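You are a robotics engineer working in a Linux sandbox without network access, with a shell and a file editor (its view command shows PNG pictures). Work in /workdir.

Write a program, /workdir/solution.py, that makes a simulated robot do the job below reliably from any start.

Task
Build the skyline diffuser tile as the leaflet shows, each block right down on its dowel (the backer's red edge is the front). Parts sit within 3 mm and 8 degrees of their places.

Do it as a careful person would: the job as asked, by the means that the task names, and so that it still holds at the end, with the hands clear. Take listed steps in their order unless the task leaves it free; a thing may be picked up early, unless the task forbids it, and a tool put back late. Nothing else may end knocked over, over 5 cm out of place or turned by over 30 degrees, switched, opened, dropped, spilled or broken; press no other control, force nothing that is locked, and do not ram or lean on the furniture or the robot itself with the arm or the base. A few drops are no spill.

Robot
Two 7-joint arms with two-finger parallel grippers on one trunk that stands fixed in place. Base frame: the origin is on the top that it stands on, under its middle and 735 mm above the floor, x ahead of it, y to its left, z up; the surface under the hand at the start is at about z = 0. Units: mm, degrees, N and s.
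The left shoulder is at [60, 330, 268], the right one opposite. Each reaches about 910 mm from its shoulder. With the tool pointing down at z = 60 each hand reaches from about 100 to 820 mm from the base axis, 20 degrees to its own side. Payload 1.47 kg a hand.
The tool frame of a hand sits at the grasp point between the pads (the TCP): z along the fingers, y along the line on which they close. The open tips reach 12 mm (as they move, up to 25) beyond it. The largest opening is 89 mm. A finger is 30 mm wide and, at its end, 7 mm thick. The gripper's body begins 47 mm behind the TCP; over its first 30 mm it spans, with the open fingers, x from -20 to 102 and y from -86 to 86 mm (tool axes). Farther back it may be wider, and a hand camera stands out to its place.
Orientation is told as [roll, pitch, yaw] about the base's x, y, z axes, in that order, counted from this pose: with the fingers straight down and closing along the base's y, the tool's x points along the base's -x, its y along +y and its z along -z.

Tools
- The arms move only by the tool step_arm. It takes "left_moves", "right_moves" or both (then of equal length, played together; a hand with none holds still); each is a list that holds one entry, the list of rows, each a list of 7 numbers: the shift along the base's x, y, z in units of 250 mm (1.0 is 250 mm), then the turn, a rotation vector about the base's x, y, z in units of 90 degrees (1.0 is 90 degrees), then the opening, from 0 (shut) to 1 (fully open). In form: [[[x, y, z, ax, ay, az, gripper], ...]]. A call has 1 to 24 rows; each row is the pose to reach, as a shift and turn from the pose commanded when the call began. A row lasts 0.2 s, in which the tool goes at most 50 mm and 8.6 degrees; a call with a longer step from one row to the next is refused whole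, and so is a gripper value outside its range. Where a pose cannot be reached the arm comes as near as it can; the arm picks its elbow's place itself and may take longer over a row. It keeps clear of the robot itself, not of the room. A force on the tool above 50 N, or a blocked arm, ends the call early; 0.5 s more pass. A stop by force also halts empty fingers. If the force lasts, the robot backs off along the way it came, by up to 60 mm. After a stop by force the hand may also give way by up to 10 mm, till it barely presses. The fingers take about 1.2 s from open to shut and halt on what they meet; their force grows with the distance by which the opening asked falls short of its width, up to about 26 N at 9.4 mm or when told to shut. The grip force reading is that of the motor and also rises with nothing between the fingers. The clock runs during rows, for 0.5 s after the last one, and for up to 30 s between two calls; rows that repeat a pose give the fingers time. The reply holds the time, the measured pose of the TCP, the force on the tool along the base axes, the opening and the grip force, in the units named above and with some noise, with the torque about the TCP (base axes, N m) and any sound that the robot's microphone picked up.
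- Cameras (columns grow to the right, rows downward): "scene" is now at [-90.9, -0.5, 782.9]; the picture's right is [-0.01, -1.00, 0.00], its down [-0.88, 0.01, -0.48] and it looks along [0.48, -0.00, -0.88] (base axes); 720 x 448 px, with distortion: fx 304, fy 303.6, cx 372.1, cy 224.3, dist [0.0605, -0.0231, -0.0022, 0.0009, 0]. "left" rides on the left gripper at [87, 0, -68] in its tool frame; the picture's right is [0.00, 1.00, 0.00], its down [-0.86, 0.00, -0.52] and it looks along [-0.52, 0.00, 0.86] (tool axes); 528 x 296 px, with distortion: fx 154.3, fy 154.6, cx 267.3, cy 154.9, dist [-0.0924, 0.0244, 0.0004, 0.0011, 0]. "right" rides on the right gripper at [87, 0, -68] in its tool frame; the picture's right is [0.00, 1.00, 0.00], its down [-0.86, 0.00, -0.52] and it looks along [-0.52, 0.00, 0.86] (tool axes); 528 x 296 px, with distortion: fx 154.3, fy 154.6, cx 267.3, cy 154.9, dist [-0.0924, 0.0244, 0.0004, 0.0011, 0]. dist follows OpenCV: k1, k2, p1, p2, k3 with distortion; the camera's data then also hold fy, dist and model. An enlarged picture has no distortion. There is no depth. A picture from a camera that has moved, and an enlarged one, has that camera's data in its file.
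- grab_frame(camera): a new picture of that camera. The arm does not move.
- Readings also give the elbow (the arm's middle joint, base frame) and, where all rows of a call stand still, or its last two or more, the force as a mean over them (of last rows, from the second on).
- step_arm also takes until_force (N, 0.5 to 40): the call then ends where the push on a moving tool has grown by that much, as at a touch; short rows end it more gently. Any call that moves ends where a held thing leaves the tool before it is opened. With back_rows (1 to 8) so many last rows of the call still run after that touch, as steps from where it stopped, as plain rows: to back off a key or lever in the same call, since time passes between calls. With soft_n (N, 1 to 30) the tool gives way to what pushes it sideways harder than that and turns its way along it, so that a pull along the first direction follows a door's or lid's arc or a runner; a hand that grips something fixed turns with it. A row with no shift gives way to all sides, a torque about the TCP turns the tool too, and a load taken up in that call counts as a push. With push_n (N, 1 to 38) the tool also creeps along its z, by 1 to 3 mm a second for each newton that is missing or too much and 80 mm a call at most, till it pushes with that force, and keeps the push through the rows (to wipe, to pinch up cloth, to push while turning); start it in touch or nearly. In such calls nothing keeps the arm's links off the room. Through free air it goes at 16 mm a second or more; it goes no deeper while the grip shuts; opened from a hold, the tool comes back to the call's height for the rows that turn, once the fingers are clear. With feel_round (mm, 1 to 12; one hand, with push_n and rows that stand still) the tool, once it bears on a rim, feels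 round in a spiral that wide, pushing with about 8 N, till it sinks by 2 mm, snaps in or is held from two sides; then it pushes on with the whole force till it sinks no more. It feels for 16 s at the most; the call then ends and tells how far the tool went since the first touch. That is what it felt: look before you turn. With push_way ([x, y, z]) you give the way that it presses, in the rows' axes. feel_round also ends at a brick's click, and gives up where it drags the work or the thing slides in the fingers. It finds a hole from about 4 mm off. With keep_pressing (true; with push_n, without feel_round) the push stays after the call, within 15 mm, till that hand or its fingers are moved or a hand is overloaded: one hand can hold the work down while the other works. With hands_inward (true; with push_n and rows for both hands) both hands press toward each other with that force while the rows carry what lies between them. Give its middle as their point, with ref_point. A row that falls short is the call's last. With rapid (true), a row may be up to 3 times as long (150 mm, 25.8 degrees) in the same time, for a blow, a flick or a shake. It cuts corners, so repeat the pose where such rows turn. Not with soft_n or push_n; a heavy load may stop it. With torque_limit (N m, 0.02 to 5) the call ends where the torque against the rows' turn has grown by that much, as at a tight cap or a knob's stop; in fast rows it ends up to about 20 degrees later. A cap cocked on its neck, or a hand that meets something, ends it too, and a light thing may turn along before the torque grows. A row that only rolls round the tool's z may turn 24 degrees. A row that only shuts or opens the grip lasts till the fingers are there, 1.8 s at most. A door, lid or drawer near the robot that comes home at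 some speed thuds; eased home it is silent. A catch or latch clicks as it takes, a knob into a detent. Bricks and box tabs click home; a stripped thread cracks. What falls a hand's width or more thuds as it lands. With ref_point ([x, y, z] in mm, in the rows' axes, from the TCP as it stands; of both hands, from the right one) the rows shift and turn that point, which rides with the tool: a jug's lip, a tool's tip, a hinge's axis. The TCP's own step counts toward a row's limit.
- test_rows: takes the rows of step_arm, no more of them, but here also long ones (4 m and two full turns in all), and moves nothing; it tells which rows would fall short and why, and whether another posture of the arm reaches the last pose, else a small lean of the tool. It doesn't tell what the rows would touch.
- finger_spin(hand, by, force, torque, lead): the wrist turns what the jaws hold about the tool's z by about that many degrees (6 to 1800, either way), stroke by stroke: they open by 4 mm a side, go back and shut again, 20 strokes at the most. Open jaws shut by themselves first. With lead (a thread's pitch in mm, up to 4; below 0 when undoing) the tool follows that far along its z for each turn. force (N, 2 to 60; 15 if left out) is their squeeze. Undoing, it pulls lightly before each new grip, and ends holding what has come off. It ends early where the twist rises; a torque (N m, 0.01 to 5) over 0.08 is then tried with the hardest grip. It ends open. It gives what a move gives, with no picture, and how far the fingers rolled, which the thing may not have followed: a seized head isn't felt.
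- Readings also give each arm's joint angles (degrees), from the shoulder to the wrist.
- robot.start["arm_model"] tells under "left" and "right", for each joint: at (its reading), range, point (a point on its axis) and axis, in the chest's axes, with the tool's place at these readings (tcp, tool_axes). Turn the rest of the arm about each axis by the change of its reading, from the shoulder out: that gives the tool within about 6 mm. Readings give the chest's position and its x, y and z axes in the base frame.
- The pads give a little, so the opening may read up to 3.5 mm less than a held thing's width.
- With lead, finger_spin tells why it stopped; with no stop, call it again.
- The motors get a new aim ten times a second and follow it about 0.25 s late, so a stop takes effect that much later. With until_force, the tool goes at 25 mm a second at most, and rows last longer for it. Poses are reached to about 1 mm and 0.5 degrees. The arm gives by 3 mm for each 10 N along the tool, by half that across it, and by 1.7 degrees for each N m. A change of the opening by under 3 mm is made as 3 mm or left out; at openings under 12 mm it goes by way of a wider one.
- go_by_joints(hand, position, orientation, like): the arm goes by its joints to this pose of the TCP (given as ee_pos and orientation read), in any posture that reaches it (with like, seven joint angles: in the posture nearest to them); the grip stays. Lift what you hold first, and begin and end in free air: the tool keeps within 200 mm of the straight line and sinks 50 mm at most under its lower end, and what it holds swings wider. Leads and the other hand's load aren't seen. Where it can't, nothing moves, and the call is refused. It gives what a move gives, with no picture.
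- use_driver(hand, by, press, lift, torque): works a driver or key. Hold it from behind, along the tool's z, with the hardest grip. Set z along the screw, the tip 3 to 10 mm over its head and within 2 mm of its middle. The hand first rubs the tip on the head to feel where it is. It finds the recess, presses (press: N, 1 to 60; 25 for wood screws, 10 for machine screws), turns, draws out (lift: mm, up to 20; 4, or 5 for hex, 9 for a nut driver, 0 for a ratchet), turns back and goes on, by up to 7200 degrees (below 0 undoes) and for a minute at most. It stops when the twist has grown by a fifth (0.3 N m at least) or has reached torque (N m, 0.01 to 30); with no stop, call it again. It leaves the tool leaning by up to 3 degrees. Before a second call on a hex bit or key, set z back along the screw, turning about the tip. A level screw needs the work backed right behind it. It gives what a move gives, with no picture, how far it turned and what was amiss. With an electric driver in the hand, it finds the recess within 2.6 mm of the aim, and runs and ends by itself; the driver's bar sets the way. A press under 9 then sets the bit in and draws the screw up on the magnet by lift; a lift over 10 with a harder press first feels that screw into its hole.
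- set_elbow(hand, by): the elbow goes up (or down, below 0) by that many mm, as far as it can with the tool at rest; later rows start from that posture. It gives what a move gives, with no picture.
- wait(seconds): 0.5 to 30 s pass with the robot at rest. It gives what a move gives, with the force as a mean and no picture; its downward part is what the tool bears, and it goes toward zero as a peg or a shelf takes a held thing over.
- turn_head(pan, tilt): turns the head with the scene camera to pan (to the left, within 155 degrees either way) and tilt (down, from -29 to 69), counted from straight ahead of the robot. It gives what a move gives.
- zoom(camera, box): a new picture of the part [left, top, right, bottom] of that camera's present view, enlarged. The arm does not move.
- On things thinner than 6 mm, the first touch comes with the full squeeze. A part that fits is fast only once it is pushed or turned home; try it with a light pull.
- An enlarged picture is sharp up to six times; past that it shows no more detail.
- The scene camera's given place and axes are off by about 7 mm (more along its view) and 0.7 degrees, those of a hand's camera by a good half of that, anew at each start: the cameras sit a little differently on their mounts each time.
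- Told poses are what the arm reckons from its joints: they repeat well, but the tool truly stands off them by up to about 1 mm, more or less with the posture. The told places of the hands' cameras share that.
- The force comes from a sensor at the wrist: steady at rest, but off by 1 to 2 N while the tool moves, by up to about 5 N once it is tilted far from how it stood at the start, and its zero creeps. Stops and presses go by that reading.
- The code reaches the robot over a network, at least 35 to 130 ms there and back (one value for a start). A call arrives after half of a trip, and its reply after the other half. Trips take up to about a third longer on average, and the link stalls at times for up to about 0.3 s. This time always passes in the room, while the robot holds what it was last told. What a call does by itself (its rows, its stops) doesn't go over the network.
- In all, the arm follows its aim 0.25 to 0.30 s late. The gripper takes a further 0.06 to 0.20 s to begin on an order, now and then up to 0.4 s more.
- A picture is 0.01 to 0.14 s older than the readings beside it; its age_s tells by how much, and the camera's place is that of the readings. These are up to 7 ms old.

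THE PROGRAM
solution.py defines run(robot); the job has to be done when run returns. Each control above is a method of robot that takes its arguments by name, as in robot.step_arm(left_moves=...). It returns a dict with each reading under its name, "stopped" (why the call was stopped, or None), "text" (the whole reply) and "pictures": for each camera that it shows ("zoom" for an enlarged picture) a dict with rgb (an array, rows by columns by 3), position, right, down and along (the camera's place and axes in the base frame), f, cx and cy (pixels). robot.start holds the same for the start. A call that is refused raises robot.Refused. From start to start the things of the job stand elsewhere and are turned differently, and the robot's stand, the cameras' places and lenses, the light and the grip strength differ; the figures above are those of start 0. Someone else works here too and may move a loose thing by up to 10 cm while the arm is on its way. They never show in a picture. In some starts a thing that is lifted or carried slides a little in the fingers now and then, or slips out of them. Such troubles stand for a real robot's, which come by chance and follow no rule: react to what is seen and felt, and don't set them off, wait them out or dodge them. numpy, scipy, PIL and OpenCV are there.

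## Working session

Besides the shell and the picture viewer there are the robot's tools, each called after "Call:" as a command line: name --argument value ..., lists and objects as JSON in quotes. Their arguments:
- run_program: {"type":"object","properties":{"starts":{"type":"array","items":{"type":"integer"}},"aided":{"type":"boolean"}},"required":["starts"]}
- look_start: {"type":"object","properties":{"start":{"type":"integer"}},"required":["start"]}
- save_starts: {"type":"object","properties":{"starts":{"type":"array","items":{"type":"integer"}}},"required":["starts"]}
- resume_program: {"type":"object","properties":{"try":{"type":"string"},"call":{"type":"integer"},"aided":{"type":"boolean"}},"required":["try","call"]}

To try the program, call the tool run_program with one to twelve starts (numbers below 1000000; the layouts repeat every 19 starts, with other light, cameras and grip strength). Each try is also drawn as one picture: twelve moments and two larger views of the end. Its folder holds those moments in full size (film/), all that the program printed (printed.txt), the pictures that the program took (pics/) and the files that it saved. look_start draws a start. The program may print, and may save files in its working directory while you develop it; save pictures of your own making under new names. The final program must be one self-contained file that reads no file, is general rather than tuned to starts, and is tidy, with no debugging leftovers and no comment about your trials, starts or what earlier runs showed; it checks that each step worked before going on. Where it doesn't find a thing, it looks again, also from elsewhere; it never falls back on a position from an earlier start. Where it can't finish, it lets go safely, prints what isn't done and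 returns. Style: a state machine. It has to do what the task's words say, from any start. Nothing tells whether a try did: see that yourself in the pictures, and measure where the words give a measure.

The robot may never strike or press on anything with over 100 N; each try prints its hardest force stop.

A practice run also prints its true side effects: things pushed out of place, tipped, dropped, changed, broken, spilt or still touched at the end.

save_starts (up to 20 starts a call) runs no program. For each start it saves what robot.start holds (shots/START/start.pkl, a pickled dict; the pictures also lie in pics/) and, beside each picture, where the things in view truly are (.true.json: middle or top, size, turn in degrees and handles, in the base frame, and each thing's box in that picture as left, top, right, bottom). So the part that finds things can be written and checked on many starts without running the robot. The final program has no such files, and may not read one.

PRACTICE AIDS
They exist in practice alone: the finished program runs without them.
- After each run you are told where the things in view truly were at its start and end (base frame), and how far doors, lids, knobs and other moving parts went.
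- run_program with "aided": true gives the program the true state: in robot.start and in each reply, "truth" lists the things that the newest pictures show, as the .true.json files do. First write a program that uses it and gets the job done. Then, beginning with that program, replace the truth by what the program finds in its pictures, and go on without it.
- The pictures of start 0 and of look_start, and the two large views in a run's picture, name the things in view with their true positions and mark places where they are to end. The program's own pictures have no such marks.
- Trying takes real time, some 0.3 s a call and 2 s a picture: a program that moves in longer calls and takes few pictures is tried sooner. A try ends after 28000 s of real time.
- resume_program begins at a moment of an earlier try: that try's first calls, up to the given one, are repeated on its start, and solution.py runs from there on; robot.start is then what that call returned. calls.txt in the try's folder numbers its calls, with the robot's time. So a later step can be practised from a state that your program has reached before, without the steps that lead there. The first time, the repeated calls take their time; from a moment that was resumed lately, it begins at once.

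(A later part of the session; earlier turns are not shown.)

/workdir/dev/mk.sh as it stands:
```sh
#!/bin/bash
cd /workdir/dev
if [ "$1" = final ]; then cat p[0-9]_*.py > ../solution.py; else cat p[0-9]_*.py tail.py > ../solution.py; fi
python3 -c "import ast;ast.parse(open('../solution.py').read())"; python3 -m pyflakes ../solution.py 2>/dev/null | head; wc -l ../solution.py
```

```bash
cd /workdir/dev; for f in p[0-9]_*.py; do diff bak/v021/$f $f; done; awk 'length>120{print FILENAME": "FNR}' p[0-9]_*.py; grep -n "STRESS = " tail.py; ./mk.sh
```

```text
481c481
<         spread = (3, 0.1, freedom[0], 0.1, freedom[1], 0.1)
---
>         spread = (3, 0.7, freedom[0], 0.1, freedom[1], 0.1)
493c493
<     if np.linalg.norm(slid.pose.p - firm.pose.p) > 2.4 and slid_support > max(firm_support, 0.6) + 0.04:
---
>     if np.linalg.norm(slid.pose.p - firm.pose.p) > 2.4 and slid_support > max(firm_support, 0.7) + 0.05:
5,8c5,10
< SHEET = (2.0, 420.0, 297.0)
< PLAN_MIDDLE = np.array([0.0, -128.0, 64.0 - SHEET[2] / 2])  # of the view from above, in the sheet's axes
< PLAN_PITCH = 22.3
< LEAN = 30.0
---
> SHEET = (2.0, 420.0, 301.0)
> FRAME = np.array([0.0, 201.0, 131.6])  # half the size of the frame that is printed round the pictures
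> FRAME_MIDDLE = np.array([0.0, 0.0, 138.7 - SHEET[2] / 2])  # in the sheet's axes
> PLAN_MIDDLE = np.array([0.0, -126.3, 64.0 - SHEET[2] / 2])  # of the view from above, in the sheet's axes
> PLAN_PITCH = 22.6
> LEAN = 28.0
15a18,24
> @functools.lru_cache
> def stand_of(leaflet):
>     """The board that bears the sheet, and its flat foot; both with a margin."""
>     foot = Pose.level(*(leaflet.pose @ (UP * -leaflet.half[2]))[:2], 0, leaflet.pose.yaw)
>     return leaflet.nudged(7, 0, 0, 0, 0, 0).grown((16, 5, 5)), box_between((0, -213, 0), (185, 213, 4)).carried(foot)
> 
> 
17c26
<     """The sheet's outline and the lines between the squares of its plan."""
---
>     """The sheet's outline, the lines of its frame and those between the squares of its plan."""
19,21c28,33
<     lines = PLAN_PITCH * lattice([0], (-2, -1, 0, 1, 2), (-1.5, -0.5, 0.5, 1.5))
<     points = np.vstack([points, PLAN_MIDDLE + lines, PLAN_MIDDLE + lines[:, [0, 2, 1]]])
<     ways = np.vstack([ways, np.repeat([[0, 0, 1], [0, 1, 0]], len(lines), axis=0)])
---
>     plan = lattice([0], (-2, -1, 0, 1, 2), (-1.5, -0.5, 0.5, 1.5)) * PLAN_PITCH
>     stretch = np.linspace(-0.9, 0.9, 10)
>     upright = np.vstack([PLAN_MIDDLE + plan, FRAME_MIDDLE + lattice([0], (-1, 1), stretch) * FRAME])
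>     level = np.vstack([PLAN_MIDDLE + plan[:, [0, 2, 1]], FRAME_MIDDLE + lattice([0], stretch, (-1, 0, 1)) * FRAME])
>     points = np.vstack([points, upright, level])
>     ways = np.vstack([ways, np.repeat([[0, 0, 1], [0, 1, 0]], [len(upright), len(level)], axis=0)])
39c51
<     for yaw in np.arange(-18, 19, 6) + backer.pose.yaw:
---
>     for yaw in np.arange(-18, 19, 3) + backer.pose.yaw:
45c57
<     return [guess for score, guess in sorted(guesses, reverse=True)[:3] if score > 6]
---
>     return [guess for score, guess in sorted(guesses, reverse=True) if score > 6]
50c62
<     fits = [fit_edges([view], guess, (10, 10, 4, 5), (8, 6, 4, 3, 2),
---
>     fits = [fit_edges([view], guess, (10, 10, 4, 0.3), (6, 4, 3, 2, 1.5),
6a7
> BACK_WALL = box_between((385, -999, 0), (999, 999, 999))  # in the backer's axes, with a margin
21,22c22
<         stand = [self.leaflet.nudged(45, 0, 0, 0, 0, 0).grown((50, 5, 5))] if self.leaflet else []
<         return [*stand, *TRUNK, *self.arm_feet]
---
>         return [*(stand_of(self.leaflet) if self.leaflet else []), *TRUNK, *self.arm_feet]
38,41c38,40
<         _, back, right, left = WORK_AREA
<         limits = [box_between((back, -999, 0), (999, 999, 999)), box_between((-999, left, 0), (999, 999, 999)),
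<                   box_between((-999, -999, 0), (999, right, 280))]
<         limits = [box.carried(Pose.level(*self.backer.pose.p[:2], 0)) for box in limits]
---
>         frame, (right, left) = self.backer.pose.at_height(0), WORK_AREA[2:]
>         sides = box_between((-999, left, 0), (999, 999, 999)), box_between((-999, -999, 0), (999, right, 280))
>         limits = [BACK_WALL.carried(frame), *(box.carried(Pose.level(*frame.p)) for box in sides)]
30a31
>     slanted: bool = False  # the block is first drawn out along the way in
84,85c85,89
< def way_in(block, tool, obstacles):
<     """Tool poses from the look at a block down to the grip; the last stretch runs along the pads."""
---
> def way_in(block, tool, obstacles, slanted=False):
>     """Tool poses from the look at a block down to the grip. The last stretch runs along the pads.
> 
>     It is as steep as can be; slanted, it follows the leaning fingers, which takes them in under an overhang.
>     """
91c95
<     near = tool.shifted(35 * unit(UP - closing[2] * closing))
---
>     near = tool.shifted(-60 * tool.R[:, 2] if slanted else 35 * unit(UP - closing[2] * closing))
96a101,104
> def way_is_clear(way, points, obstacles, gap):
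>     return all(clearance(pose @ points, obstacles) >= gap for pose in along(way, 25, 15))
> 
> 
214,215c222,227
<             way, held = way_in(block, turned.pose @ grasp.pose, obstacles), replace(turned, pose=grasp.pose.inverse)
<             if any(clearance(pose @ hand_points(grasp.opening), obstacles) < 3 for pose in along(way, 25, 15)):
---
>             tool, held = turned.pose @ grasp.pose, replace(turned, pose=grasp.pose.inverse)
>             hand = hand_points(grasp.opening)
>             slanted = not way_is_clear(way_in(block, tool, obstacles), hand, obstacles, 3)
>             way = way_in(block, tool, obstacles, slanted)
>             if slanted and not (way_is_clear(way, hand, obstacles, 3)
>                                 and way_is_clear(way[::-1], held.skin(15), obstacles, 1)):
216a229
>             start = way[-2] if slanted else tool
218c231
<                 cost = grip_cost + abs(twist) / 15 + self.awkwardness(arm, way[-1], joints)
---
>                 cost = grip_cost + abs(twist) / 15 + 10 * slanted + self.awkwardness(arm, tool, joints)
220c233
<                     goal, route, more = self.best_goal(arm, joints, held, way[-1], goals, obstacles) or (None, None, 0)
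---
>                     goal, route, more = self.best_goal(arm, joints, held, start, goals, obstacles) or (None, None, 0)
222c235
<                         best = Move(arm, twist, turned, grasp, way, route, goal, cost + more)
---
>                         best = Move(arm, twist, turned, grasp, way, route, goal, cost + more, slanted)
257,258c270,271
<         """A move without a grasp: the shut fingers bear on a long, lying block and draw it toward more room."""
<         if block.kind == BROWN or block.top > SIDE + 12:
---
>         """A move without a grasp: the shut fingers bear on a low block and draw it toward more room."""
>         if block.top > SIDE + 14:
275c288
<                 if all(clearance(pose @ hand_points(0), obstacles) > 4 for pose in along([end, *way[::-1]], 25, 15)):
---
>                 if way_is_clear([*way, end], hand_points(0), obstacles, 4):
264a265,266
>         if move.slanted:
>             arm.move(tool.shifted(UP * 4), near, step=5.0)
302c304
<         self.held = block.carried(arm.pose.inverse)
---
>         self.held = squared(block.carried(arm.pose.inverse))
7:INJECT = {}; STRESS = True; FORCE_DRAG = False
1993 ../solution.py
```

Call:
run_program --starts '[229,231,233,234,236,237,239,241,243,244]' --aided true

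```text
start 229: the program ran to its end; ended at 1078 s after 542 calls; force stops 0; side effects: none; picture: runs/028_start229/film.png
truly, at the start (base frame, mm): three-inch tile block middle [380.0, 271.0, 38.0], turned -88.0 degrees; one-inch tile block middle [287.0, 176.0, 13.0], turned -95.0 degrees; four-inch tile block middle [562.0, 200.0, 51.0], turned -86.0 degrees; two-inch tile block middle [201.0, 132.0, 25.0], turned -100.0 degrees; four-inch tile block middle [422.0, -270.0, 51.0], turned -118.0 degrees; two-inch tile block middle [203.0, -222.0, 25.0], turned 66.0 degrees; three-inch tile block middle [182.0, -114.0, 38.0], turned -102.0 degrees; one-inch tile block middle [247.0, -150.0, 13.0], turned -101.0 degrees; one-inch tile block middle [380.0, 145.0, 13.0], turned -90.0 degrees; three-inch tile block middle [310.0, 357.0, 38.0], turned -78.0 degrees; two-inch tile block middle [444.0, 154.0, 25.0], turned -105.0 degrees; four-inch tile block middle [499.0, 312.0, 51.0], turned -103.0 degrees; two-inch tile block middle [391.0, -192.0, 25.0], turned -127.0 degrees; four-inch tile block middle [482.0, -347.0, 51.0], turned -104.0 degrees; one-inch tile block middle [318.0, -185.0, 13.0], turned -92.0 degrees; three-inch tile block middle [195.0, -341.0, 38.0], turned 31.0 degrees
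truly, at the end (base frame, mm): three-inch tile block middle [404.0, 62.0, 50.0], turned -96.0 degrees; one-inch tile block middle [327.0, 71.0, 25.0], turned -97.0 degrees; four-inch tile block middle [283.0, 37.0, 63.0], turned -96.0 degrees; two-inch tile block middle [288.0, 76.0, 37.0], turned -97.0 degrees; four-inch tile block middle [313.0, -45.0, 63.0], turned -97.0 degrees; two-inch tile block middle [318.0, -7.0, 37.0], turned 83.0 degrees; three-inch tile block middle [274.0, -41.0, 50.0], turned -96.0 degrees; one-inch tile block middle [279.0, -2.0, 25.0], turned -96.0 degrees; one-inch tile block middle [399.0, 23.0, 25.0], turned -96.0 degrees; three-inch tile block middle [321.0, 32.0, 50.0], turned -96.0 degrees; two-inch tile block middle [361.0, 27.0, 37.0], turned -97.0 degrees; four-inch tile block middle [365.0, 67.0, 63.0], turned -97.0 degrees; two-inch tile block middle [391.0, -54.0, 37.0], turned -96.0 degrees; four-inch tile block middle [394.0, -15.0, 63.0], turned -96.0 degrees; one-inch tile block middle [351.0, -49.0, 25.0], turned -96.0 degrees; three-inch tile block middle [356.0, -11.0, 50.0], turned -96.0 degrees
The tile is built: all sixteen blocks are down on their dowels.
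placed 16 real 1135 cpu 153 45:car>los 175:car>los 209:app>cho 317:car>los 366:car>los 441:car>los

start 231: the program ran to its end; ended at 1090 s after 541 calls; force stops 0; side effects: none; picture: runs/028_start231/film.png
truly, at the start (base frame, mm): three-inch tile block middle [450.0, 251.0, 38.0], turned -77.0 degrees; one-inch tile block middle [292.0, 166.0, 13.0], turned -125.0 degrees; four-inch tile block middle [515.0, 208.0, 51.0], turned -75.0 degrees; two-inch tile block middle [249.0, 276.0, 25.0], turned -102.0 degrees; four-inch tile block middle [429.0, -244.0, 51.0], turned -82.0 degrees; two-inch tile block middle [103.0, -159.0, 25.0], turned -91.0 degrees; three-inch tile block middle [180.0, -140.0, 38.0], turned -97.0 degrees; one-inch tile block middle [260.0, -193.0, 13.0], turned -115.0 degrees; one-inch tile block middle [355.0, 175.0, 13.0], turned -97.0 degrees; three-inch tile block middle [473.0, 330.0, 38.0], turned 69.0 degrees; two-inch tile block middle [428.0, 169.0, 25.0], turned -108.0 degrees; four-inch tile block middle [589.0, 228.0, 51.0], turned -72.0 degrees; two-inch tile block middle [424.0, -170.0, 25.0], turned -103.0 degrees; four-inch tile block middle [389.0, -307.0, 51.0], turned -110.0 degrees; one-inch tile block middle [329.0, -171.0, 13.0], turned -105.0 degrees; three-inch tile block middle [249.0, -311.0, 38.0], turned -165.0 degrees
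truly, at the end (base frame, mm): three-inch tile block middle [405.0, 62.0, 50.0], turned -96.0 degrees; one-inch tile block middle [399.0, 23.0, 25.0], turned 85.0 degrees; four-inch tile block middle [366.0, 66.0, 63.0], turned -96.0 degrees; two-inch tile block middle [288.0, 75.0, 37.0], turned -97.0 degrees; four-inch tile block middle [284.0, 37.0, 63.0], turned -97.0 degrees; two-inch tile block middle [318.0, -6.0, 37.0], turned -97.0 degrees; three-inch tile block middle [274.0, -41.0, 50.0], turned -96.0 degrees; one-inch tile block middle [279.0, -2.0, 25.0], turned -97.0 degrees; one-inch tile block middle [327.0, 71.0, 25.0], turned -96.0 degrees; three-inch tile block middle [322.0, 32.0, 50.0], turned 83.0 degrees; two-inch tile block middle [361.0, 28.0, 37.0], turned -7.0 degrees; four-inch tile block middle [395.0, -16.0, 63.0], turned -97.0 degrees; two-inch tile block middle [391.0, -55.0, 37.0], turned -99.0 degrees; four-inch tile block middle [313.0, -46.0, 63.0], turned -96.0 degrees; one-inch tile block middle [352.0, -50.0, 25.0], turned -96.0 degrees; three-inch tile block middle [356.0, -11.0, 50.0], turned 173.0 degrees
The tile is built: all sixteen blocks are down on their dowels.
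placed 16 real 1114 cpu 129 61:car>los 102:gri>app 104:app>cho 184:car>los 347:car>los 363:app>cho 444:car>los

start 233: the program ran to its end; ended at 1174 s after 585 calls; force stops 0; side effects: none; picture: runs/028_start233/film.png
truly, at the start (base frame, mm): three-inch tile block middle [376.0, 263.0, 38.0], turned -89.0 degrees; one-inch tile block middle [164.0, 165.0, 13.0], turned -62.0 degrees; four-inch tile block middle [443.0, 237.0, 51.0], turned -85.0 degrees; two-inch tile block middle [170.0, 242.0, 25.0], turned -95.0 degrees; four-inch tile block middle [453.0, -201.0, 51.0], turned -59.0 degrees; two-inch tile block middle [276.0, -228.0, 25.0], turned -68.0 degrees; three-inch tile block middle [347.0, -247.0, 38.0], turned -88.0 degrees; one-inch tile block middle [234.0, -147.0, 13.0], turned -81.0 degrees; one-inch tile block middle [307.0, 198.0, 13.0], turned -68.0 degrees; three-inch tile block middle [322.0, 400.0, 38.0], turned -68.0 degrees; two-inch tile block middle [426.0, 179.0, 25.0], turned -91.0 degrees; four-inch tile block middle [486.0, 365.0, 51.0], turned -77.0 degrees; two-inch tile block middle [385.0, -169.0, 25.0], turned 44.0 degrees; four-inch tile block middle [462.0, -311.0, 51.0], turned -77.0 degrees; one-inch tile block middle [305.0, -165.0, 13.0], turned -93.0 degrees; three-inch tile block middle [197.0, -301.0, 38.0], turned -80.0 degrees
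truly, at the end (base frame, mm): three-inch tile block middle [404.0, 62.0, 50.0], turned -97.0 degrees; one-inch tile block middle [326.0, 71.0, 25.0], turned -97.0 degrees; four-inch tile block middle [365.0, 66.0, 63.0], turned -97.0 degrees; two-inch tile block middle [361.0, 28.0, 37.0], turned 83.0 degrees; four-inch tile block middle [395.0, -16.0, 63.0], turned -7.0 degrees; two-inch tile block middle [317.0, -6.0, 37.0], turned -97.0 degrees; three-inch tile block middle [274.0, -41.0, 50.0], turned -96.0 degrees; one-inch tile block middle [279.0, -2.0, 25.0], turned -97.0 degrees; one-inch tile block middle [399.0, 23.0, 25.0], turned 83.0 degrees; three-inch tile block middle [322.0, 32.0, 50.0], turned -97.0 degrees; two-inch tile block middle [287.0, 76.0, 37.0], turned -97.0 degrees; four-inch tile block middle [284.0, 37.0, 63.0], turned -97.0 degrees; two-inch tile block middle [390.0, -54.0, 37.0], turned 83.0 degrees; four-inch tile block middle [313.0, -46.0, 63.0], turned -96.0 degrees; one-inch tile block middle [351.0, -50.0, 25.0], turned -97.0 degrees; three-inch tile block middle [356.0, -11.0, 50.0], turned -97.0 degrees
The tile is built: all sixteen blocks are down on their dowels.
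placed 16 real 1213 cpu 142 45:car>los 60:app>cho 112:app>cho 172:car>los 189:cho>dra 197:dra>los 301:car>rer 302:car>rer 303:car>rer 309:car>los 406:car>los

start 234: the program ran to its end; ended at 1031 s after 516 calls; force stops 0; side effects: none; picture: runs/028_start234/film.png
truly, at the start (base frame, mm): three-inch tile block middle [332.0, 319.0, 38.0], turned -84.0 degrees; one-inch tile block middle [124.0, 143.0, 13.0], turned 161.0 degrees; four-inch tile block middle [450.0, 246.0, 51.0], turned -101.0 degrees; two-inch tile block middle [140.0, 253.0, 25.0], turned -121.0 degrees; four-inch tile block middle [367.0, -210.0, 51.0], turned -99.0 degrees; two-inch tile block middle [101.0, -151.0, 25.0], turned -111.0 degrees; three-inch tile block middle [285.0, -188.0, 38.0], turned 99.0 degrees; one-inch tile block middle [207.0, -102.0, 13.0], turned -93.0 degrees; one-inch tile block middle [324.0, 198.0, 13.0], turned -91.0 degrees; three-inch tile block middle [363.0, 454.0, 38.0], turned 133.0 degrees; two-inch tile block middle [382.0, 221.0, 25.0], turned -79.0 degrees; four-inch tile block middle [464.0, 398.0, 51.0], turned -80.0 degrees; two-inch tile block middle [347.0, -96.0, 25.0], turned 174.0 degrees; four-inch tile block middle [355.0, -315.0, 51.0], turned -115.0 degrees; one-inch tile block middle [278.0, -127.0, 13.0], turned -76.0 degrees; three-inch tile block middle [179.0, -289.0, 38.0], turned -90.0 degrees
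truly, at the end (base frame, mm): three-inch tile block middle [354.0, 113.0, 50.0], turned -97.0 degrees; one-inch tile block middle [276.0, 121.0, 25.0], turned 173.0 degrees; four-inch tile block middle [315.0, 117.0, 63.0], turned -97.0 degrees; two-inch tile block middle [268.0, 43.0, 37.0], turned 174.0 degrees; four-inch tile block middle [264.0, 5.0, 63.0], turned -97.0 degrees; two-inch tile block middle [237.0, 125.0, 37.0], turned -96.0 degrees; three-inch tile block middle [306.0, 40.0, 50.0], turned 84.0 degrees; one-inch tile block middle [302.0, 0.0, 25.0], turned -96.0 degrees; one-inch tile block middle [349.0, 74.0, 25.0], turned -6.0 degrees; three-inch tile block middle [272.0, 83.0, 50.0], turned 173.0 degrees; two-inch tile block middle [311.0, 78.0, 37.0], turned -96.0 degrees; four-inch tile block middle [346.0, 35.0, 63.0], turned -96.0 degrees; two-inch tile block middle [341.0, -3.0, 37.0], turned 174.0 degrees; four-inch tile block middle [233.0, 86.0, 63.0], turned -97.0 degrees; one-inch tile block middle [229.0, 47.0, 25.0], turned -96.0 degrees; three-inch tile block middle [225.0, 8.0, 50.0], turned -96.0 degrees
The tile is built: all sixteen blocks are down on their dowels.
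placed 16 real 1074 cpu 113 45:car>los 175:car>los 239:gri>cho 286:car>los 339:gri>cho 420:car>los

start 236: the program ran to its end; ended at 1463 s after 699 calls; force stops 0; side effects: none; picture: runs/028_start236/film.png
truly, at the start (base frame, mm): three-inch tile block middle [384.0, 250.0, 38.0], turned 173.0 degrees; one-inch tile block middle [247.0, 229.0, 13.0], turned -84.0 degrees; four-inch tile block middle [472.0, 265.0, 51.0], turned -95.0 degrees; two-inch tile block middle [172.0, 195.0, 25.0], turned -131.0 degrees; four-inch tile block middle [409.0, -263.0, 51.0], turned 21.0 degrees; two-inch tile block middle [313.0, -310.0, 25.0], turned 84.0 degrees; three-inch tile block middle [320.0, -240.0, 38.0], turned -85.0 degrees; one-inch tile block middle [168.0, -140.0, 13.0], turned -110.0 degrees; one-inch tile block middle [283.0, 158.0, 13.0], turned -75.0 degrees; three-inch tile block middle [336.0, 333.0, 38.0], turned -115.0 degrees; two-inch tile block middle [447.0, 201.0, 25.0], turned -103.0 degrees; four-inch tile block middle [454.0, 345.0, 51.0], turned -132.0 degrees; two-inch tile block middle [378.0, -179.0, 25.0], turned -92.0 degrees; four-inch tile block middle [387.0, -374.0, 51.0], turned -82.0 degrees; one-inch tile block middle [294.0, -127.0, 13.0], turned -88.0 degrees; three-inch tile block middle [217.0, -351.0, 38.0], turned -121.0 degrees
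truly, at the end (base frame, mm): three-inch tile block middle [404.0, 62.0, 50.0], turned 173.0 degrees; one-inch tile block middle [400.0, 23.0, 25.0], turned -7.0 degrees; four-inch tile block middle [365.0, 67.0, 63.0], turned -97.0 degrees; two-inch tile block middle [288.0, 76.0, 37.0], turned -97.0 degrees; four-inch tile block middle [314.0, -45.0, 63.0], turned -6.0 degrees; two-inch tile block middle [318.0, -6.0, 37.0], turned -8.0 degrees; three-inch tile block middle [275.0, -41.0, 50.0], turned -98.0 degrees; one-inch tile block middle [279.0, -2.0, 25.0], turned -97.0 degrees; one-inch tile block middle [327.0, 71.0, 25.0], turned -97.0 degrees; three-inch tile block middle [323.0, 32.0, 50.0], turned -97.0 degrees; two-inch tile block middle [362.0, 28.0, 37.0], turned -7.0 degrees; four-inch tile block middle [284.0, 37.0, 63.0], turned -97.0 degrees; two-inch tile block middle [391.0, -54.0, 37.0], turned -96.0 degrees; four-inch tile block middle [396.0, -16.0, 63.0], turned -96.0 degrees; one-inch tile block middle [353.0, -50.0, 25.0], turned -97.0 degrees; three-inch tile block middle [357.0, -11.0, 50.0], turned -97.0 degrees
The tile is built: all sixteen blocks are down on their dowels.
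placed 16 real 1541 cpu 257 115:gri>app 117:app>cho 164:car>los 251:car>los 369:car>los 406:car>los 465:car>los 527:car>los 636:app>cho 645:car>los

start 237: the program ran to its end; ended at 1072 s after 512 calls; force stops 0; side effects: none; picture: runs/028_start237/film.png
truly, at the start (base frame, mm): three-inch tile block middle [256.0, 265.0, 38.0], turned -101.0 degrees; one-inch tile block middle [156.0, 226.0, 13.0], turned -91.0 degrees; four-inch tile block middle [334.0, 253.0, 51.0], turned -98.0 degrees; two-inch tile block middle [122.0, 167.0, 25.0], turned -97.0 degrees; four-inch tile block middle [301.0, -259.0, 51.0], turned -108.0 degrees; two-inch tile block middle [22.0, -185.0, 25.0], turned -100.0 degrees; three-inch tile block middle [216.0, -251.0, 38.0], turned -94.0 degrees; one-inch tile block middle [67.0, -95.0, 13.0], turned -83.0 degrees; one-inch tile block middle [294.0, 167.0, 13.0], turned -96.0 degrees; three-inch tile block middle [337.0, 315.0, 38.0], turned -99.0 degrees; two-inch tile block middle [354.0, 164.0, 25.0], turned -86.0 degrees; four-inch tile block middle [458.0, 235.0, 51.0], turned -69.0 degrees; two-inch tile block middle [330.0, -175.0, 25.0], turned -93.0 degrees; four-inch tile block middle [326.0, -325.0, 51.0], turned -104.0 degrees; one-inch tile block middle [170.0, -175.0, 13.0], turned -96.0 degrees; three-inch tile block middle [245.0, -342.0, 38.0], turned -102.0 degrees
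truly, at the end (base frame, mm): three-inch tile block middle [223.0, 32.0, 50.0], turned -96.0 degrees; one-inch tile block middle [227.0, 70.0, 25.0], turned -96.0 degrees; four-inch tile block middle [266.0, 66.0, 63.0], turned -97.0 degrees; two-inch tile block middle [188.0, 74.0, 37.0], turned -96.0 degrees; four-inch tile block middle [296.0, -16.0, 63.0], turned -97.0 degrees; two-inch tile block middle [218.0, -7.0, 37.0], turned 174.0 degrees; three-inch tile block middle [175.0, -42.0, 50.0], turned -97.0 degrees; one-inch tile block middle [179.0, -3.0, 25.0], turned -97.0 degrees; one-inch tile block middle [300.0, 22.0, 25.0], turned -97.0 degrees; three-inch tile block middle [305.0, 61.0, 50.0], turned -97.0 degrees; two-inch tile block middle [261.0, 27.0, 37.0], turned -97.0 degrees; four-inch tile block middle [184.0, 36.0, 63.0], turned -96.0 degrees; two-inch tile block middle [291.0, -55.0, 37.0], turned -97.0 degrees; four-inch tile block middle [214.0, -46.0, 63.0], turned -97.0 degrees; one-inch tile block middle [253.0, -51.0, 25.0], turned -98.0 degrees; three-inch tile block middle [257.0, -12.0, 50.0], turned 173.0 degrees
The tile is built: all sixteen blocks are down on their dowels.
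placed 16 real 1208 cpu 184 45:car>los 60:gri>cho 63:gri>cho 70:gri>app 72:app>cho 75:gri>cho 76:app>cho 77:app>cho 98:gri>cho 212:car>los 282:gri>cho 334:car>los 439:car>los

start 239: the program ran to its end; ended at 990 s after 504 calls; force stops 0; side effects: none; picture: runs/028_start239/film.png
truly, at the start (base frame, mm): three-inch tile block middle [353.0, 263.0, 38.0], turned -88.0 degrees; one-inch tile block middle [283.0, 158.0, 13.0], turned -87.0 degrees; four-inch tile block middle [515.0, 257.0, 51.0], turned -116.0 degrees; two-inch tile block middle [211.0, 166.0, 25.0], turned -124.0 degrees; four-inch tile block middle [378.0, -257.0, 51.0], turned -123.0 degrees; two-inch tile block middle [188.0, -206.0, 25.0], turned -94.0 degrees; three-inch tile block middle [294.0, -253.0, 38.0], turned -86.0 degrees; one-inch tile block middle [127.0, -54.0, 13.0], turned -126.0 degrees; one-inch tile block middle [341.0, 157.0, 13.0], turned -96.0 degrees; three-inch tile block middle [317.0, 345.0, 38.0], turned -75.0 degrees; two-inch tile block middle [485.0, 190.0, 25.0], turned 89.0 degrees; four-inch tile block middle [448.0, 262.0, 51.0], turned -104.0 degrees; two-inch tile block middle [417.0, -142.0, 25.0], turned -97.0 degrees; four-inch tile block middle [303.0, -381.0, 51.0], turned -91.0 degrees; one-inch tile block middle [291.0, -176.0, 13.0], turned -100.0 degrees; three-inch tile block middle [215.0, -352.0, 38.0], turned -86.0 degrees
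truly, at the end (base frame, mm): three-inch tile block middle [405.0, 61.0, 50.0], turned -96.0 degrees; one-inch tile block middle [280.0, -3.0, 25.0], turned -97.0 degrees; four-inch tile block middle [396.0, -16.0, 63.0], turned -97.0 degrees; two-inch tile block middle [289.0, 75.0, 37.0], turned -97.0 degrees; four-inch tile block middle [313.0, -46.0, 63.0], turned -97.0 degrees; two-inch tile block middle [318.0, -7.0, 37.0], turned -97.0 degrees; three-inch tile block middle [275.0, -41.0, 50.0], turned -97.0 degrees; one-inch tile block middle [400.0, 22.0, 25.0], turned -97.0 degrees; one-inch tile block middle [327.0, 70.0, 25.0], turned -97.0 degrees; three-inch tile block middle [323.0, 31.0, 50.0], turned -96.0 degrees; two-inch tile block middle [362.0, 27.0, 37.0], turned 83.0 degrees; four-inch tile block middle [366.0, 66.0, 63.0], turned -97.0 degrees; two-inch tile block middle [391.0, -55.0, 37.0], turned -97.0 degrees; four-inch tile block middle [284.0, 36.0, 63.0], turned -97.0 degrees; one-inch tile block middle [353.0, -50.0, 25.0], turned -97.0 degrees; three-inch tile block middle [357.0, -12.0, 50.0], turned -97.0 degrees
The tile is built: all sixteen blocks are down on their dowels.
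placed 16 real 1039 cpu 113 45:car>los 164:gri>cho 177:car>los 346:car>los 420:car>los 453:app>cho

start 241: the program ran to its end; ended at 1188 s after 600 calls; force stops 0; side effects: none; picture: runs/028_start241/film.png
truly, at the start (base frame, mm): three-inch tile block middle [376.0, 279.0, 38.0], turned -79.0 degrees; one-inch tile block middle [282.0, 219.0, 13.0], turned -132.0 degrees; four-inch tile block middle [462.0, 237.0, 51.0], turned 16.0 degrees; two-inch tile block middle [217.0, 199.0, 25.0], turned -96.0 degrees; four-inch tile block middle [450.0, -247.0, 51.0], turned -84.0 degrees; two-inch tile block middle [152.0, -245.0, 25.0], turned -100.0 degrees; three-inch tile block middle [381.0, -251.0, 38.0], turned -72.0 degrees; one-inch tile block middle [160.0, -49.0, 13.0], turned -110.0 degrees; one-inch tile block middle [346.0, 181.0, 13.0], turned 84.0 degrees; three-inch tile block middle [477.0, 312.0, 38.0], turned -79.0 degrees; two-inch tile block middle [416.0, 153.0, 25.0], turned -87.0 degrees; four-inch tile block middle [560.0, 194.0, 51.0], turned -131.0 degrees; two-inch tile block middle [382.0, -183.0, 25.0], turned -81.0 degrees; four-inch tile block middle [472.0, -337.0, 51.0], turned -68.0 degrees; one-inch tile block middle [241.0, -182.0, 13.0], turned -100.0 degrees; three-inch tile block middle [298.0, -256.0, 38.0], turned -125.0 degrees
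truly, at the end (base frame, mm): three-inch tile block middle [357.0, -11.0, 50.0], turned -97.0 degrees; one-inch tile block middle [326.0, 70.0, 25.0], turned -96.0 degrees; four-inch tile block middle [366.0, 66.0, 63.0], turned -7.0 degrees; two-inch tile block middle [288.0, 75.0, 37.0], turned -97.0 degrees; four-inch tile block middle [396.0, -15.0, 63.0], turned -96.0 degrees; two-inch tile block middle [318.0, -7.0, 37.0], turned 85.0 degrees; three-inch tile block middle [275.0, -41.0, 50.0], turned -96.0 degrees; one-inch tile block middle [279.0, -3.0, 25.0], turned -96.0 degrees; one-inch tile block middle [400.0, 23.0, 25.0], turned 84.0 degrees; three-inch tile block middle [404.0, 62.0, 50.0], turned -97.0 degrees; two-inch tile block middle [361.0, 28.0, 37.0], turned -8.0 degrees; four-inch tile block middle [283.0, 36.0, 63.0], turned 174.0 degrees; two-inch tile block middle [392.0, -55.0, 37.0], turned -96.0 degrees; four-inch tile block middle [313.0, -46.0, 63.0], turned -7.0 degrees; one-inch tile block middle [353.0, -50.0, 25.0], turned -96.0 degrees; three-inch tile block middle [323.0, 32.0, 50.0], turned -97.0 degrees
The tile is built: all sixteen blocks are down on their dowels.
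placed 16 real 1221 cpu 146 95:car>los 135:app>cho 142:gri>app 144:app>cho 205:car>los 292:gri>app 294:app>cho 323:car>los 453:car>los

start 243: the program ran to its end; ended at 1450 s after 683 calls; force stops 0; side effects: none; picture: runs/028_start243/film.png
truly, at the start (base frame, mm): three-inch tile block middle [362.0, 275.0, 38.0], turned -111.0 degrees; one-inch tile block middle [170.0, 114.0, 13.0], turned -133.0 degrees; four-inch tile block middle [447.0, 235.0, 51.0], turned -101.0 degrees; two-inch tile block middle [209.0, 187.0, 25.0], turned -99.0 degrees; four-inch tile block middle [430.0, -240.0, 51.0], turned -100.0 degrees; two-inch tile block middle [219.0, -255.0, 25.0], turned -77.0 degrees; three-inch tile block middle [342.0, -238.0, 38.0], turned 69.0 degrees; one-inch tile block middle [191.0, -129.0, 13.0], turned -130.0 degrees; one-inch tile block middle [330.0, 171.0, 13.0], turned -69.0 degrees; three-inch tile block middle [259.0, 362.0, 38.0], turned -71.0 degrees; two-inch tile block middle [510.0, 179.0, 25.0], turned -95.0 degrees; four-inch tile block middle [525.0, 244.0, 51.0], turned -105.0 degrees; two-inch tile block middle [395.0, -164.0, 25.0], turned -108.0 degrees; four-inch tile block middle [411.0, -305.0, 51.0], turned -73.0 degrees; one-inch tile block middle [269.0, -176.0, 13.0], turned -117.0 degrees; three-inch tile block middle [298.0, -361.0, 38.0], turned -82.0 degrees
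truly, at the end (base frame, mm): three-inch tile block middle [404.0, 62.0, 50.0], turned -96.0 degrees; one-inch tile block middle [326.0, 70.0, 25.0], turned -100.0 degrees; four-inch tile block middle [365.0, 66.0, 63.0], turned -97.0 degrees; two-inch tile block middle [287.0, 75.0, 37.0], turned -97.0 degrees; four-inch tile block middle [314.0, -46.0, 63.0], turned -97.0 degrees; two-inch tile block middle [391.0, -54.0, 37.0], turned -96.0 degrees; three-inch tile block middle [275.0, -41.0, 50.0], turned 83.0 degrees; one-inch tile block middle [279.0, -3.0, 25.0], turned -96.0 degrees; one-inch tile block middle [400.0, 23.0, 25.0], turned 83.0 degrees; three-inch tile block middle [322.0, 31.0, 50.0], turned -7.0 degrees; two-inch tile block middle [361.0, 27.0, 37.0], turned 173.0 degrees; four-inch tile block middle [396.0, -15.0, 63.0], turned -97.0 degrees; two-inch tile block middle [318.0, -7.0, 37.0], turned 174.0 degrees; four-inch tile block middle [283.0, 36.0, 63.0], turned -6.0 degrees; one-inch tile block middle [352.0, -50.0, 25.0], turned -97.0 degrees; three-inch tile block middle [357.0, -11.0, 50.0], turned -96.0 degrees
The tile is built: all sixteen blocks are down on their dowels.
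placed 16 real 1473 cpu 202 45:car>los 60:app>cho 99:gri>app 101:app>cho 141:gri>cho 144:gri>cho 192:car>los 269:car>los 302:set>los 391:gri>app 393:app>cho 423:car>los 492:car>los

start 244: the program ran to its end; ended at 555 s after 234 calls; force stops 0; side effects: none; picture: runs/028_start244/film.png
truly, at the start (base frame, mm): three-inch tile block middle [377.0, 244.0, 38.0], turned -75.0 degrees; one-inch tile block middle [227.0, 195.0, 13.0], turned -67.0 degrees; four-inch tile block middle [448.0, 247.0, 51.0], turned -175.0 degrees; two-inch tile block middle [248.0, 280.0, 25.0], turned -101.0 degrees; four-inch tile block middle [414.0, -257.0, 51.0], turned -119.0 degrees; two-inch tile block middle [229.0, -265.0, 25.0], turned -88.0 degrees; three-inch tile block middle [185.0, -139.0, 38.0], turned -94.0 degrees; one-inch tile block middle [140.0, -39.0, 13.0], turned -83.0 degrees; one-inch tile block middle [299.0, 215.0, 13.0], turned -67.0 degrees; three-inch tile block middle [319.0, 332.0, 38.0], turned -79.0 degrees; two-inch tile block middle [439.0, 175.0, 25.0], turned -88.0 degrees; four-inch tile block middle [483.0, 363.0, 51.0], turned -85.0 degrees; two-inch tile block middle [396.0, -138.0, 25.0], turned -125.0 degrees; four-inch tile block middle [386.0, -365.0, 51.0], turned -68.0 degrees; one-inch tile block middle [272.0, -131.0, 13.0], turned -63.0 degrees; three-inch tile block middle [316.0, -337.0, 38.0], turned -127.0 degrees
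truly, at the end (base frame, mm): three-inch tile block middle [377.0, 244.0, 38.0], turned -75.0 degrees; one-inch tile block middle [326.0, 70.0, 25.0], turned -94.0 degrees; four-inch tile block middle [448.0, 247.0, 51.0], turned -175.0 degrees; two-inch tile block middle [248.0, 280.0, 25.0], turned -101.0 degrees; four-inch tile block middle [414.0, -257.0, 51.0], turned -119.0 degrees; two-inch tile block middle [229.0, -265.0, 25.0], turned -88.0 degrees; three-inch tile block middle [185.0, -139.0, 38.0], turned -94.0 degrees; one-inch tile block middle [279.0, -2.0, 25.0], turned -97.0 degrees; one-inch tile block middle [637.0, -402.0, 13.0], turned 118.0 degrees; three-inch tile block middle [319.0, 332.0, 38.0], turned -79.0 degrees; two-inch tile block middle [439.0, 175.0, 25.0], turned -88.0 degrees; four-inch tile block middle [483.0, 363.0, 51.0], turned -85.0 degrees; two-inch tile block middle [396.0, -138.0, 25.0], turned -125.0 degrees; four-inch tile block middle [386.0, -365.0, 51.0], turned -68.0 degrees; one-inch tile block middle [352.0, -50.0, 25.0], turned -96.0 degrees; three-inch tile block middle [316.0, -337.0, 38.0], turned -127.0 degrees
Not finished: the hands cannot get at a brown one-inch block. Blocks still to set: 1 brown one-inch, 4 grey two-inch, 4 orange three-inch, 4 pale four-inch.
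placed 3 real 638 cpu 124 94:car>los 135:car>los 207:gri>app 209:app>cho
```

```bash
cd /workdir/dev; grep -v "seat->RELEASE\|aim->" ../runs/028_start244/trace.txt | tail -48 | cut -c1-230; echo; grep -A8 "^29[0-9] .*approach->GRIP" ../runs/028_start233/trace.txt | cut -c1-260
```

```text
28 t46 cpu3.2 calibrate->READ_PLAN [339.2  11.2] -6.81 [ 0.1  0.2  0.4 -0.4 -0.4  0.2] [339.7  10.6] -6.40 [-0.7  3.8  3.1 -0.2  0.3 -0.1] scene [-0.4  0.9 -0.3  0.4  0.1 -0.7] 
29 t46 cpu1.1 read_plan->SURVEY OBPGPGOBBOGPGPBO [591.1  26.2 133.4] 
31 t46 cpu3.6 survey->CHOOSE  miss[0, 0, 0, 0] 
31 t46 cpu3.6 choose->APPROACH right k0 [139.2 -38.5  12.7] up1.0 tilt0 g1.2 c2.4 -> (3, 2) 
33 t58 cpu0.7 approach->GRIP right k0 [140.7 -38.7  12.7] up1.0 tilt0 g1.2 c2.1 -> (3, 2) miss[0, 0, 0, 0] 
46 t80 cpu2.5 choose->APPROACH right k0 [ 272.5 -131.6   12.7] up1.0 tilt0 g1.2 c2.8 -> (1, 3) 
49 t87 cpu0.7 approach->GRIP right k0 [ 272.9 -131.2   12.7] up1.0 tilt0 g1.2 c2.7 -> (1, 3) miss[0, 0, 0, 0] 
63 t112 cpu2.0 choose->APPROACH right k0 [226.2 195.8  12.7] up1.0 tilt0 g1.2 c5.6 -> (2, 0) 
66 t119 cpu0.9 approach->GRIP right k0 [227.2 194.7  12.7] up1.0 tilt0 g1.2 c5.6 -> (2, 0) miss[0, 0, 0, 0] 
79 t142 cpu0.9 choose->APPROACH left k0 [299.7 215.2  12.7] up1.0 tilt15 g2.4 c7.3 -> (0, 1) 
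83 t153 cpu0.9 approach->GRIP left k0 [299.9 215.5  12.7] up1.0 tilt0 g2.4 c7.4 -> (0, 1) miss[0, 0, 0, 0] 
   INJECTED [404.7  37.9 106.8]
94 t174 cpu0.0 carry->LOST  
96 t177 cpu0.0 lost->CHOOSE  
96 t177 cpu0.0 choose->SEARCH left k0 [299.9 215.5  12.7] up1.0 tilt0 g2.4 c7.4 -> (0, 1) 
109 t207 cpu6.4 search->CHOOSE  miss[0, 0, 0, 0] ['fallen k0 n4 [381.   61.2  36.2] ax[-0.3  0.1 -0.9]']
109 t207 cpu26.9 choose->APPROACH left k0 [381.   61.2  36.2] up-0.9 tilt30 g2.5 c20.1 -> [ 320.  -214.4   19.1] 
111 t238 cpu0.4 approach->GRIP left k0 [380.8  60.3  36.2] up-0.9 tilt30 g2.5 c21.1 -> [ 320.  -214.4   19.1] miss[0, 0, 0, 0] 
122 t261 cpu0.0 set_down->RELEASE off [ 0.4 -0.4  2. ] 
124 t265 cpu11.1 choose->APPROACH left k0 [ 320.  -214.4   19.1] up0.0 tilt0 g0.4 c5.5 -> [145.   10.6  19.1] 
127 t284 cpu0.8 approach->GRIP left k0 [ 321.8 -216.8   19.1] up0.0 tilt0 g0.4 c5.6 -> [145.   10.6  19.1] miss[0, 0, 0, 0] 
   STOP step_arm stopped in row 5 (left hand): the held thing left the tool; the commanded pose is now the measured one
135 t298 cpu0.1 carry->LOST  
137 t302 cpu0.0 lost->CHOOSE  
137 t302 cpu0.0 choose->SEARCH left k0 [ 321.8 -216.8   19.1] up0.0 tilt0 g0.4 c5.6 -> [145.   10.6  19.1] 
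149 t337 cpu12.7 search->CHOOSE  miss[0, 0, 0, 0] ['fallen k0 n4 [ 320.5 -216.8   19.1] ax[-0.6  0.8 -0. ]', 'FLIPPED']
149 t337 cpu9.1 choose->APPROACH right k0 [ 320.5 -216.8   19.1] up-0.0 tilt0 g0.4 c2.7 -> [ 545.  -289.4   19.1] 
151 t350 cpu0.8 approach->GRIP right k0 [ 320.4 -216.    19.1] up-0.0 tilt0 g0.4 c2.7 -> [ 545.  -289.4   19.1] miss[0, 0, 0, 0] 
163 t375 cpu0.0 set_down->RELEASE off [0.5 0.1 0.1] 
165 t378 cpu2.9 choose->APPROACH right k0 [ 545.  -289.4   19.1] up0.0 tilt0 g0.4 c3.5 -> [ 545.  -289.4   19.1] 
168 t385 cpu0.5 approach->GRIP right k0 [ 544.4 -287.6   19.1] up0.0 tilt0 g0.4 c3.4 -> [ 545.  -289.4   19.1] miss[0, 0, 0, 0] 
180 t412 cpu0.0 set_down->RELEASE off [ 0.2  0.  -0. ] 
182 t416 cpu1.6 choose->APPROACH right k0 [ 545.  -289.4   19.1] up0.0 tilt45 g3.4 c26.5 -> [ 545.  -389.4   12.7] 
185 t424 cpu0.7 approach->GRIP right k0 [ 545.5 -288.4   19.1] up0.0 tilt45 g3.4 c26.5 -> [ 545.  -389.4   12.7] miss[0, 0, 0, 0] 
196 t447 cpu0.0 set_down->RELEASE off [ 0.1 -0.4 -1.3] 
198 t450 cpu1.4 choose->APPROACH right k0 [ 545.  -389.4   12.7] up1.0 tilt0 g1.2 c8.5 -> (0, 1) 
201 t459 cpu0.6 approach->GRIP right k0 [ 545.5 -389.9   12.7] up1.0 tilt0 g1.2 c8.6 -> (0, 1) miss[0, 0, 0, 0] 
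207 t474 cpu0.0 grip->APPROACH  
209 t475 cpu0.4 approach->CHOOSE right k0 [ 545.5 -389.9   12.7] up1.0 tilt0 g1.2 c8.6 -> (0, 1) miss[0, 0, 0, 0] 
209 t475 cpu2.0 choose->SEARCH right k0 [ 545.5 -389.9   12.7] up1.0 tilt0 g1.2 c8.6 -> (0, 1) 
219 t493 cpu7.8 search->CHOOSE  miss[0, 0, 0, 0] 
219 t493 cpu2.1 choose->SEARCH right k0 [ 545.5 -389.9   12.7] up1.0 tilt0 g1.2 c8.6 -> (0, 1) 
229 t530 cpu7.1 search->CHOOSE  miss[0, 0, 0, 0] ['fallen k0 n3 [ 637.3 -402.1   12.7] ax[-0. -0.  1.]']
229 t530 cpu2.2 choose->SEARCH right k0 [ 545.5 -389.9   12.7] up1.0 tilt0 g1.2 c8.6 -> (0, 1) 
233 t545 cpu1.2 search->CHOOSE  miss[0, 0, 0, 0] 
233 t545 cpu2.0 choose->GIVE_UP right k0 [ 545.5 -389.9   12.7] up1.0 tilt0 g1.2 c8.6 -> (0, 1) 
Not finished: the hands cannot get at a brown one-inch block. Blocks still to set: 1 brown one-inch, 4 grey two-inch, 4 orange three-inch, 4 pale four-inch.
234 t555 cpu0.0 give_up->DONE  

294 t592 cpu0.5 approach->GRIP right k1 [169.3 241.7  25.4] up1.0 tilt0 g0.0 c5.5 -> (1, 1) miss[0, 0, 0, 0] 
301 t603 cpu0.0 carry->REROUTE  
301 t603 cpu0.0 reroute->CARRY right k1 [169.3 241.7  25.4] up1.0 tilt0 g0.0 c5.5 -> [295.  210.6  25.4] 
302 t604 cpu0.0 carry->REROUTE  
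302 t604 cpu0.0 reroute->CARRY right k1 [169.3 241.7  25.4] up1.0 tilt0 g0.0 c5.5 -> [295.  210.6  25.4] 
303 t605 cpu0.0 carry->REROUTE  
303 t605 cpu0.0 reroute->CARRY right k1 [169.3 241.7  25.4] up1.0 tilt0 g0.0 c5.5 -> [295.  210.6  25.4] 
   INJECTED [280.5 224.6 144.3]
309 t613 cpu0.0 carry->LOST  
```

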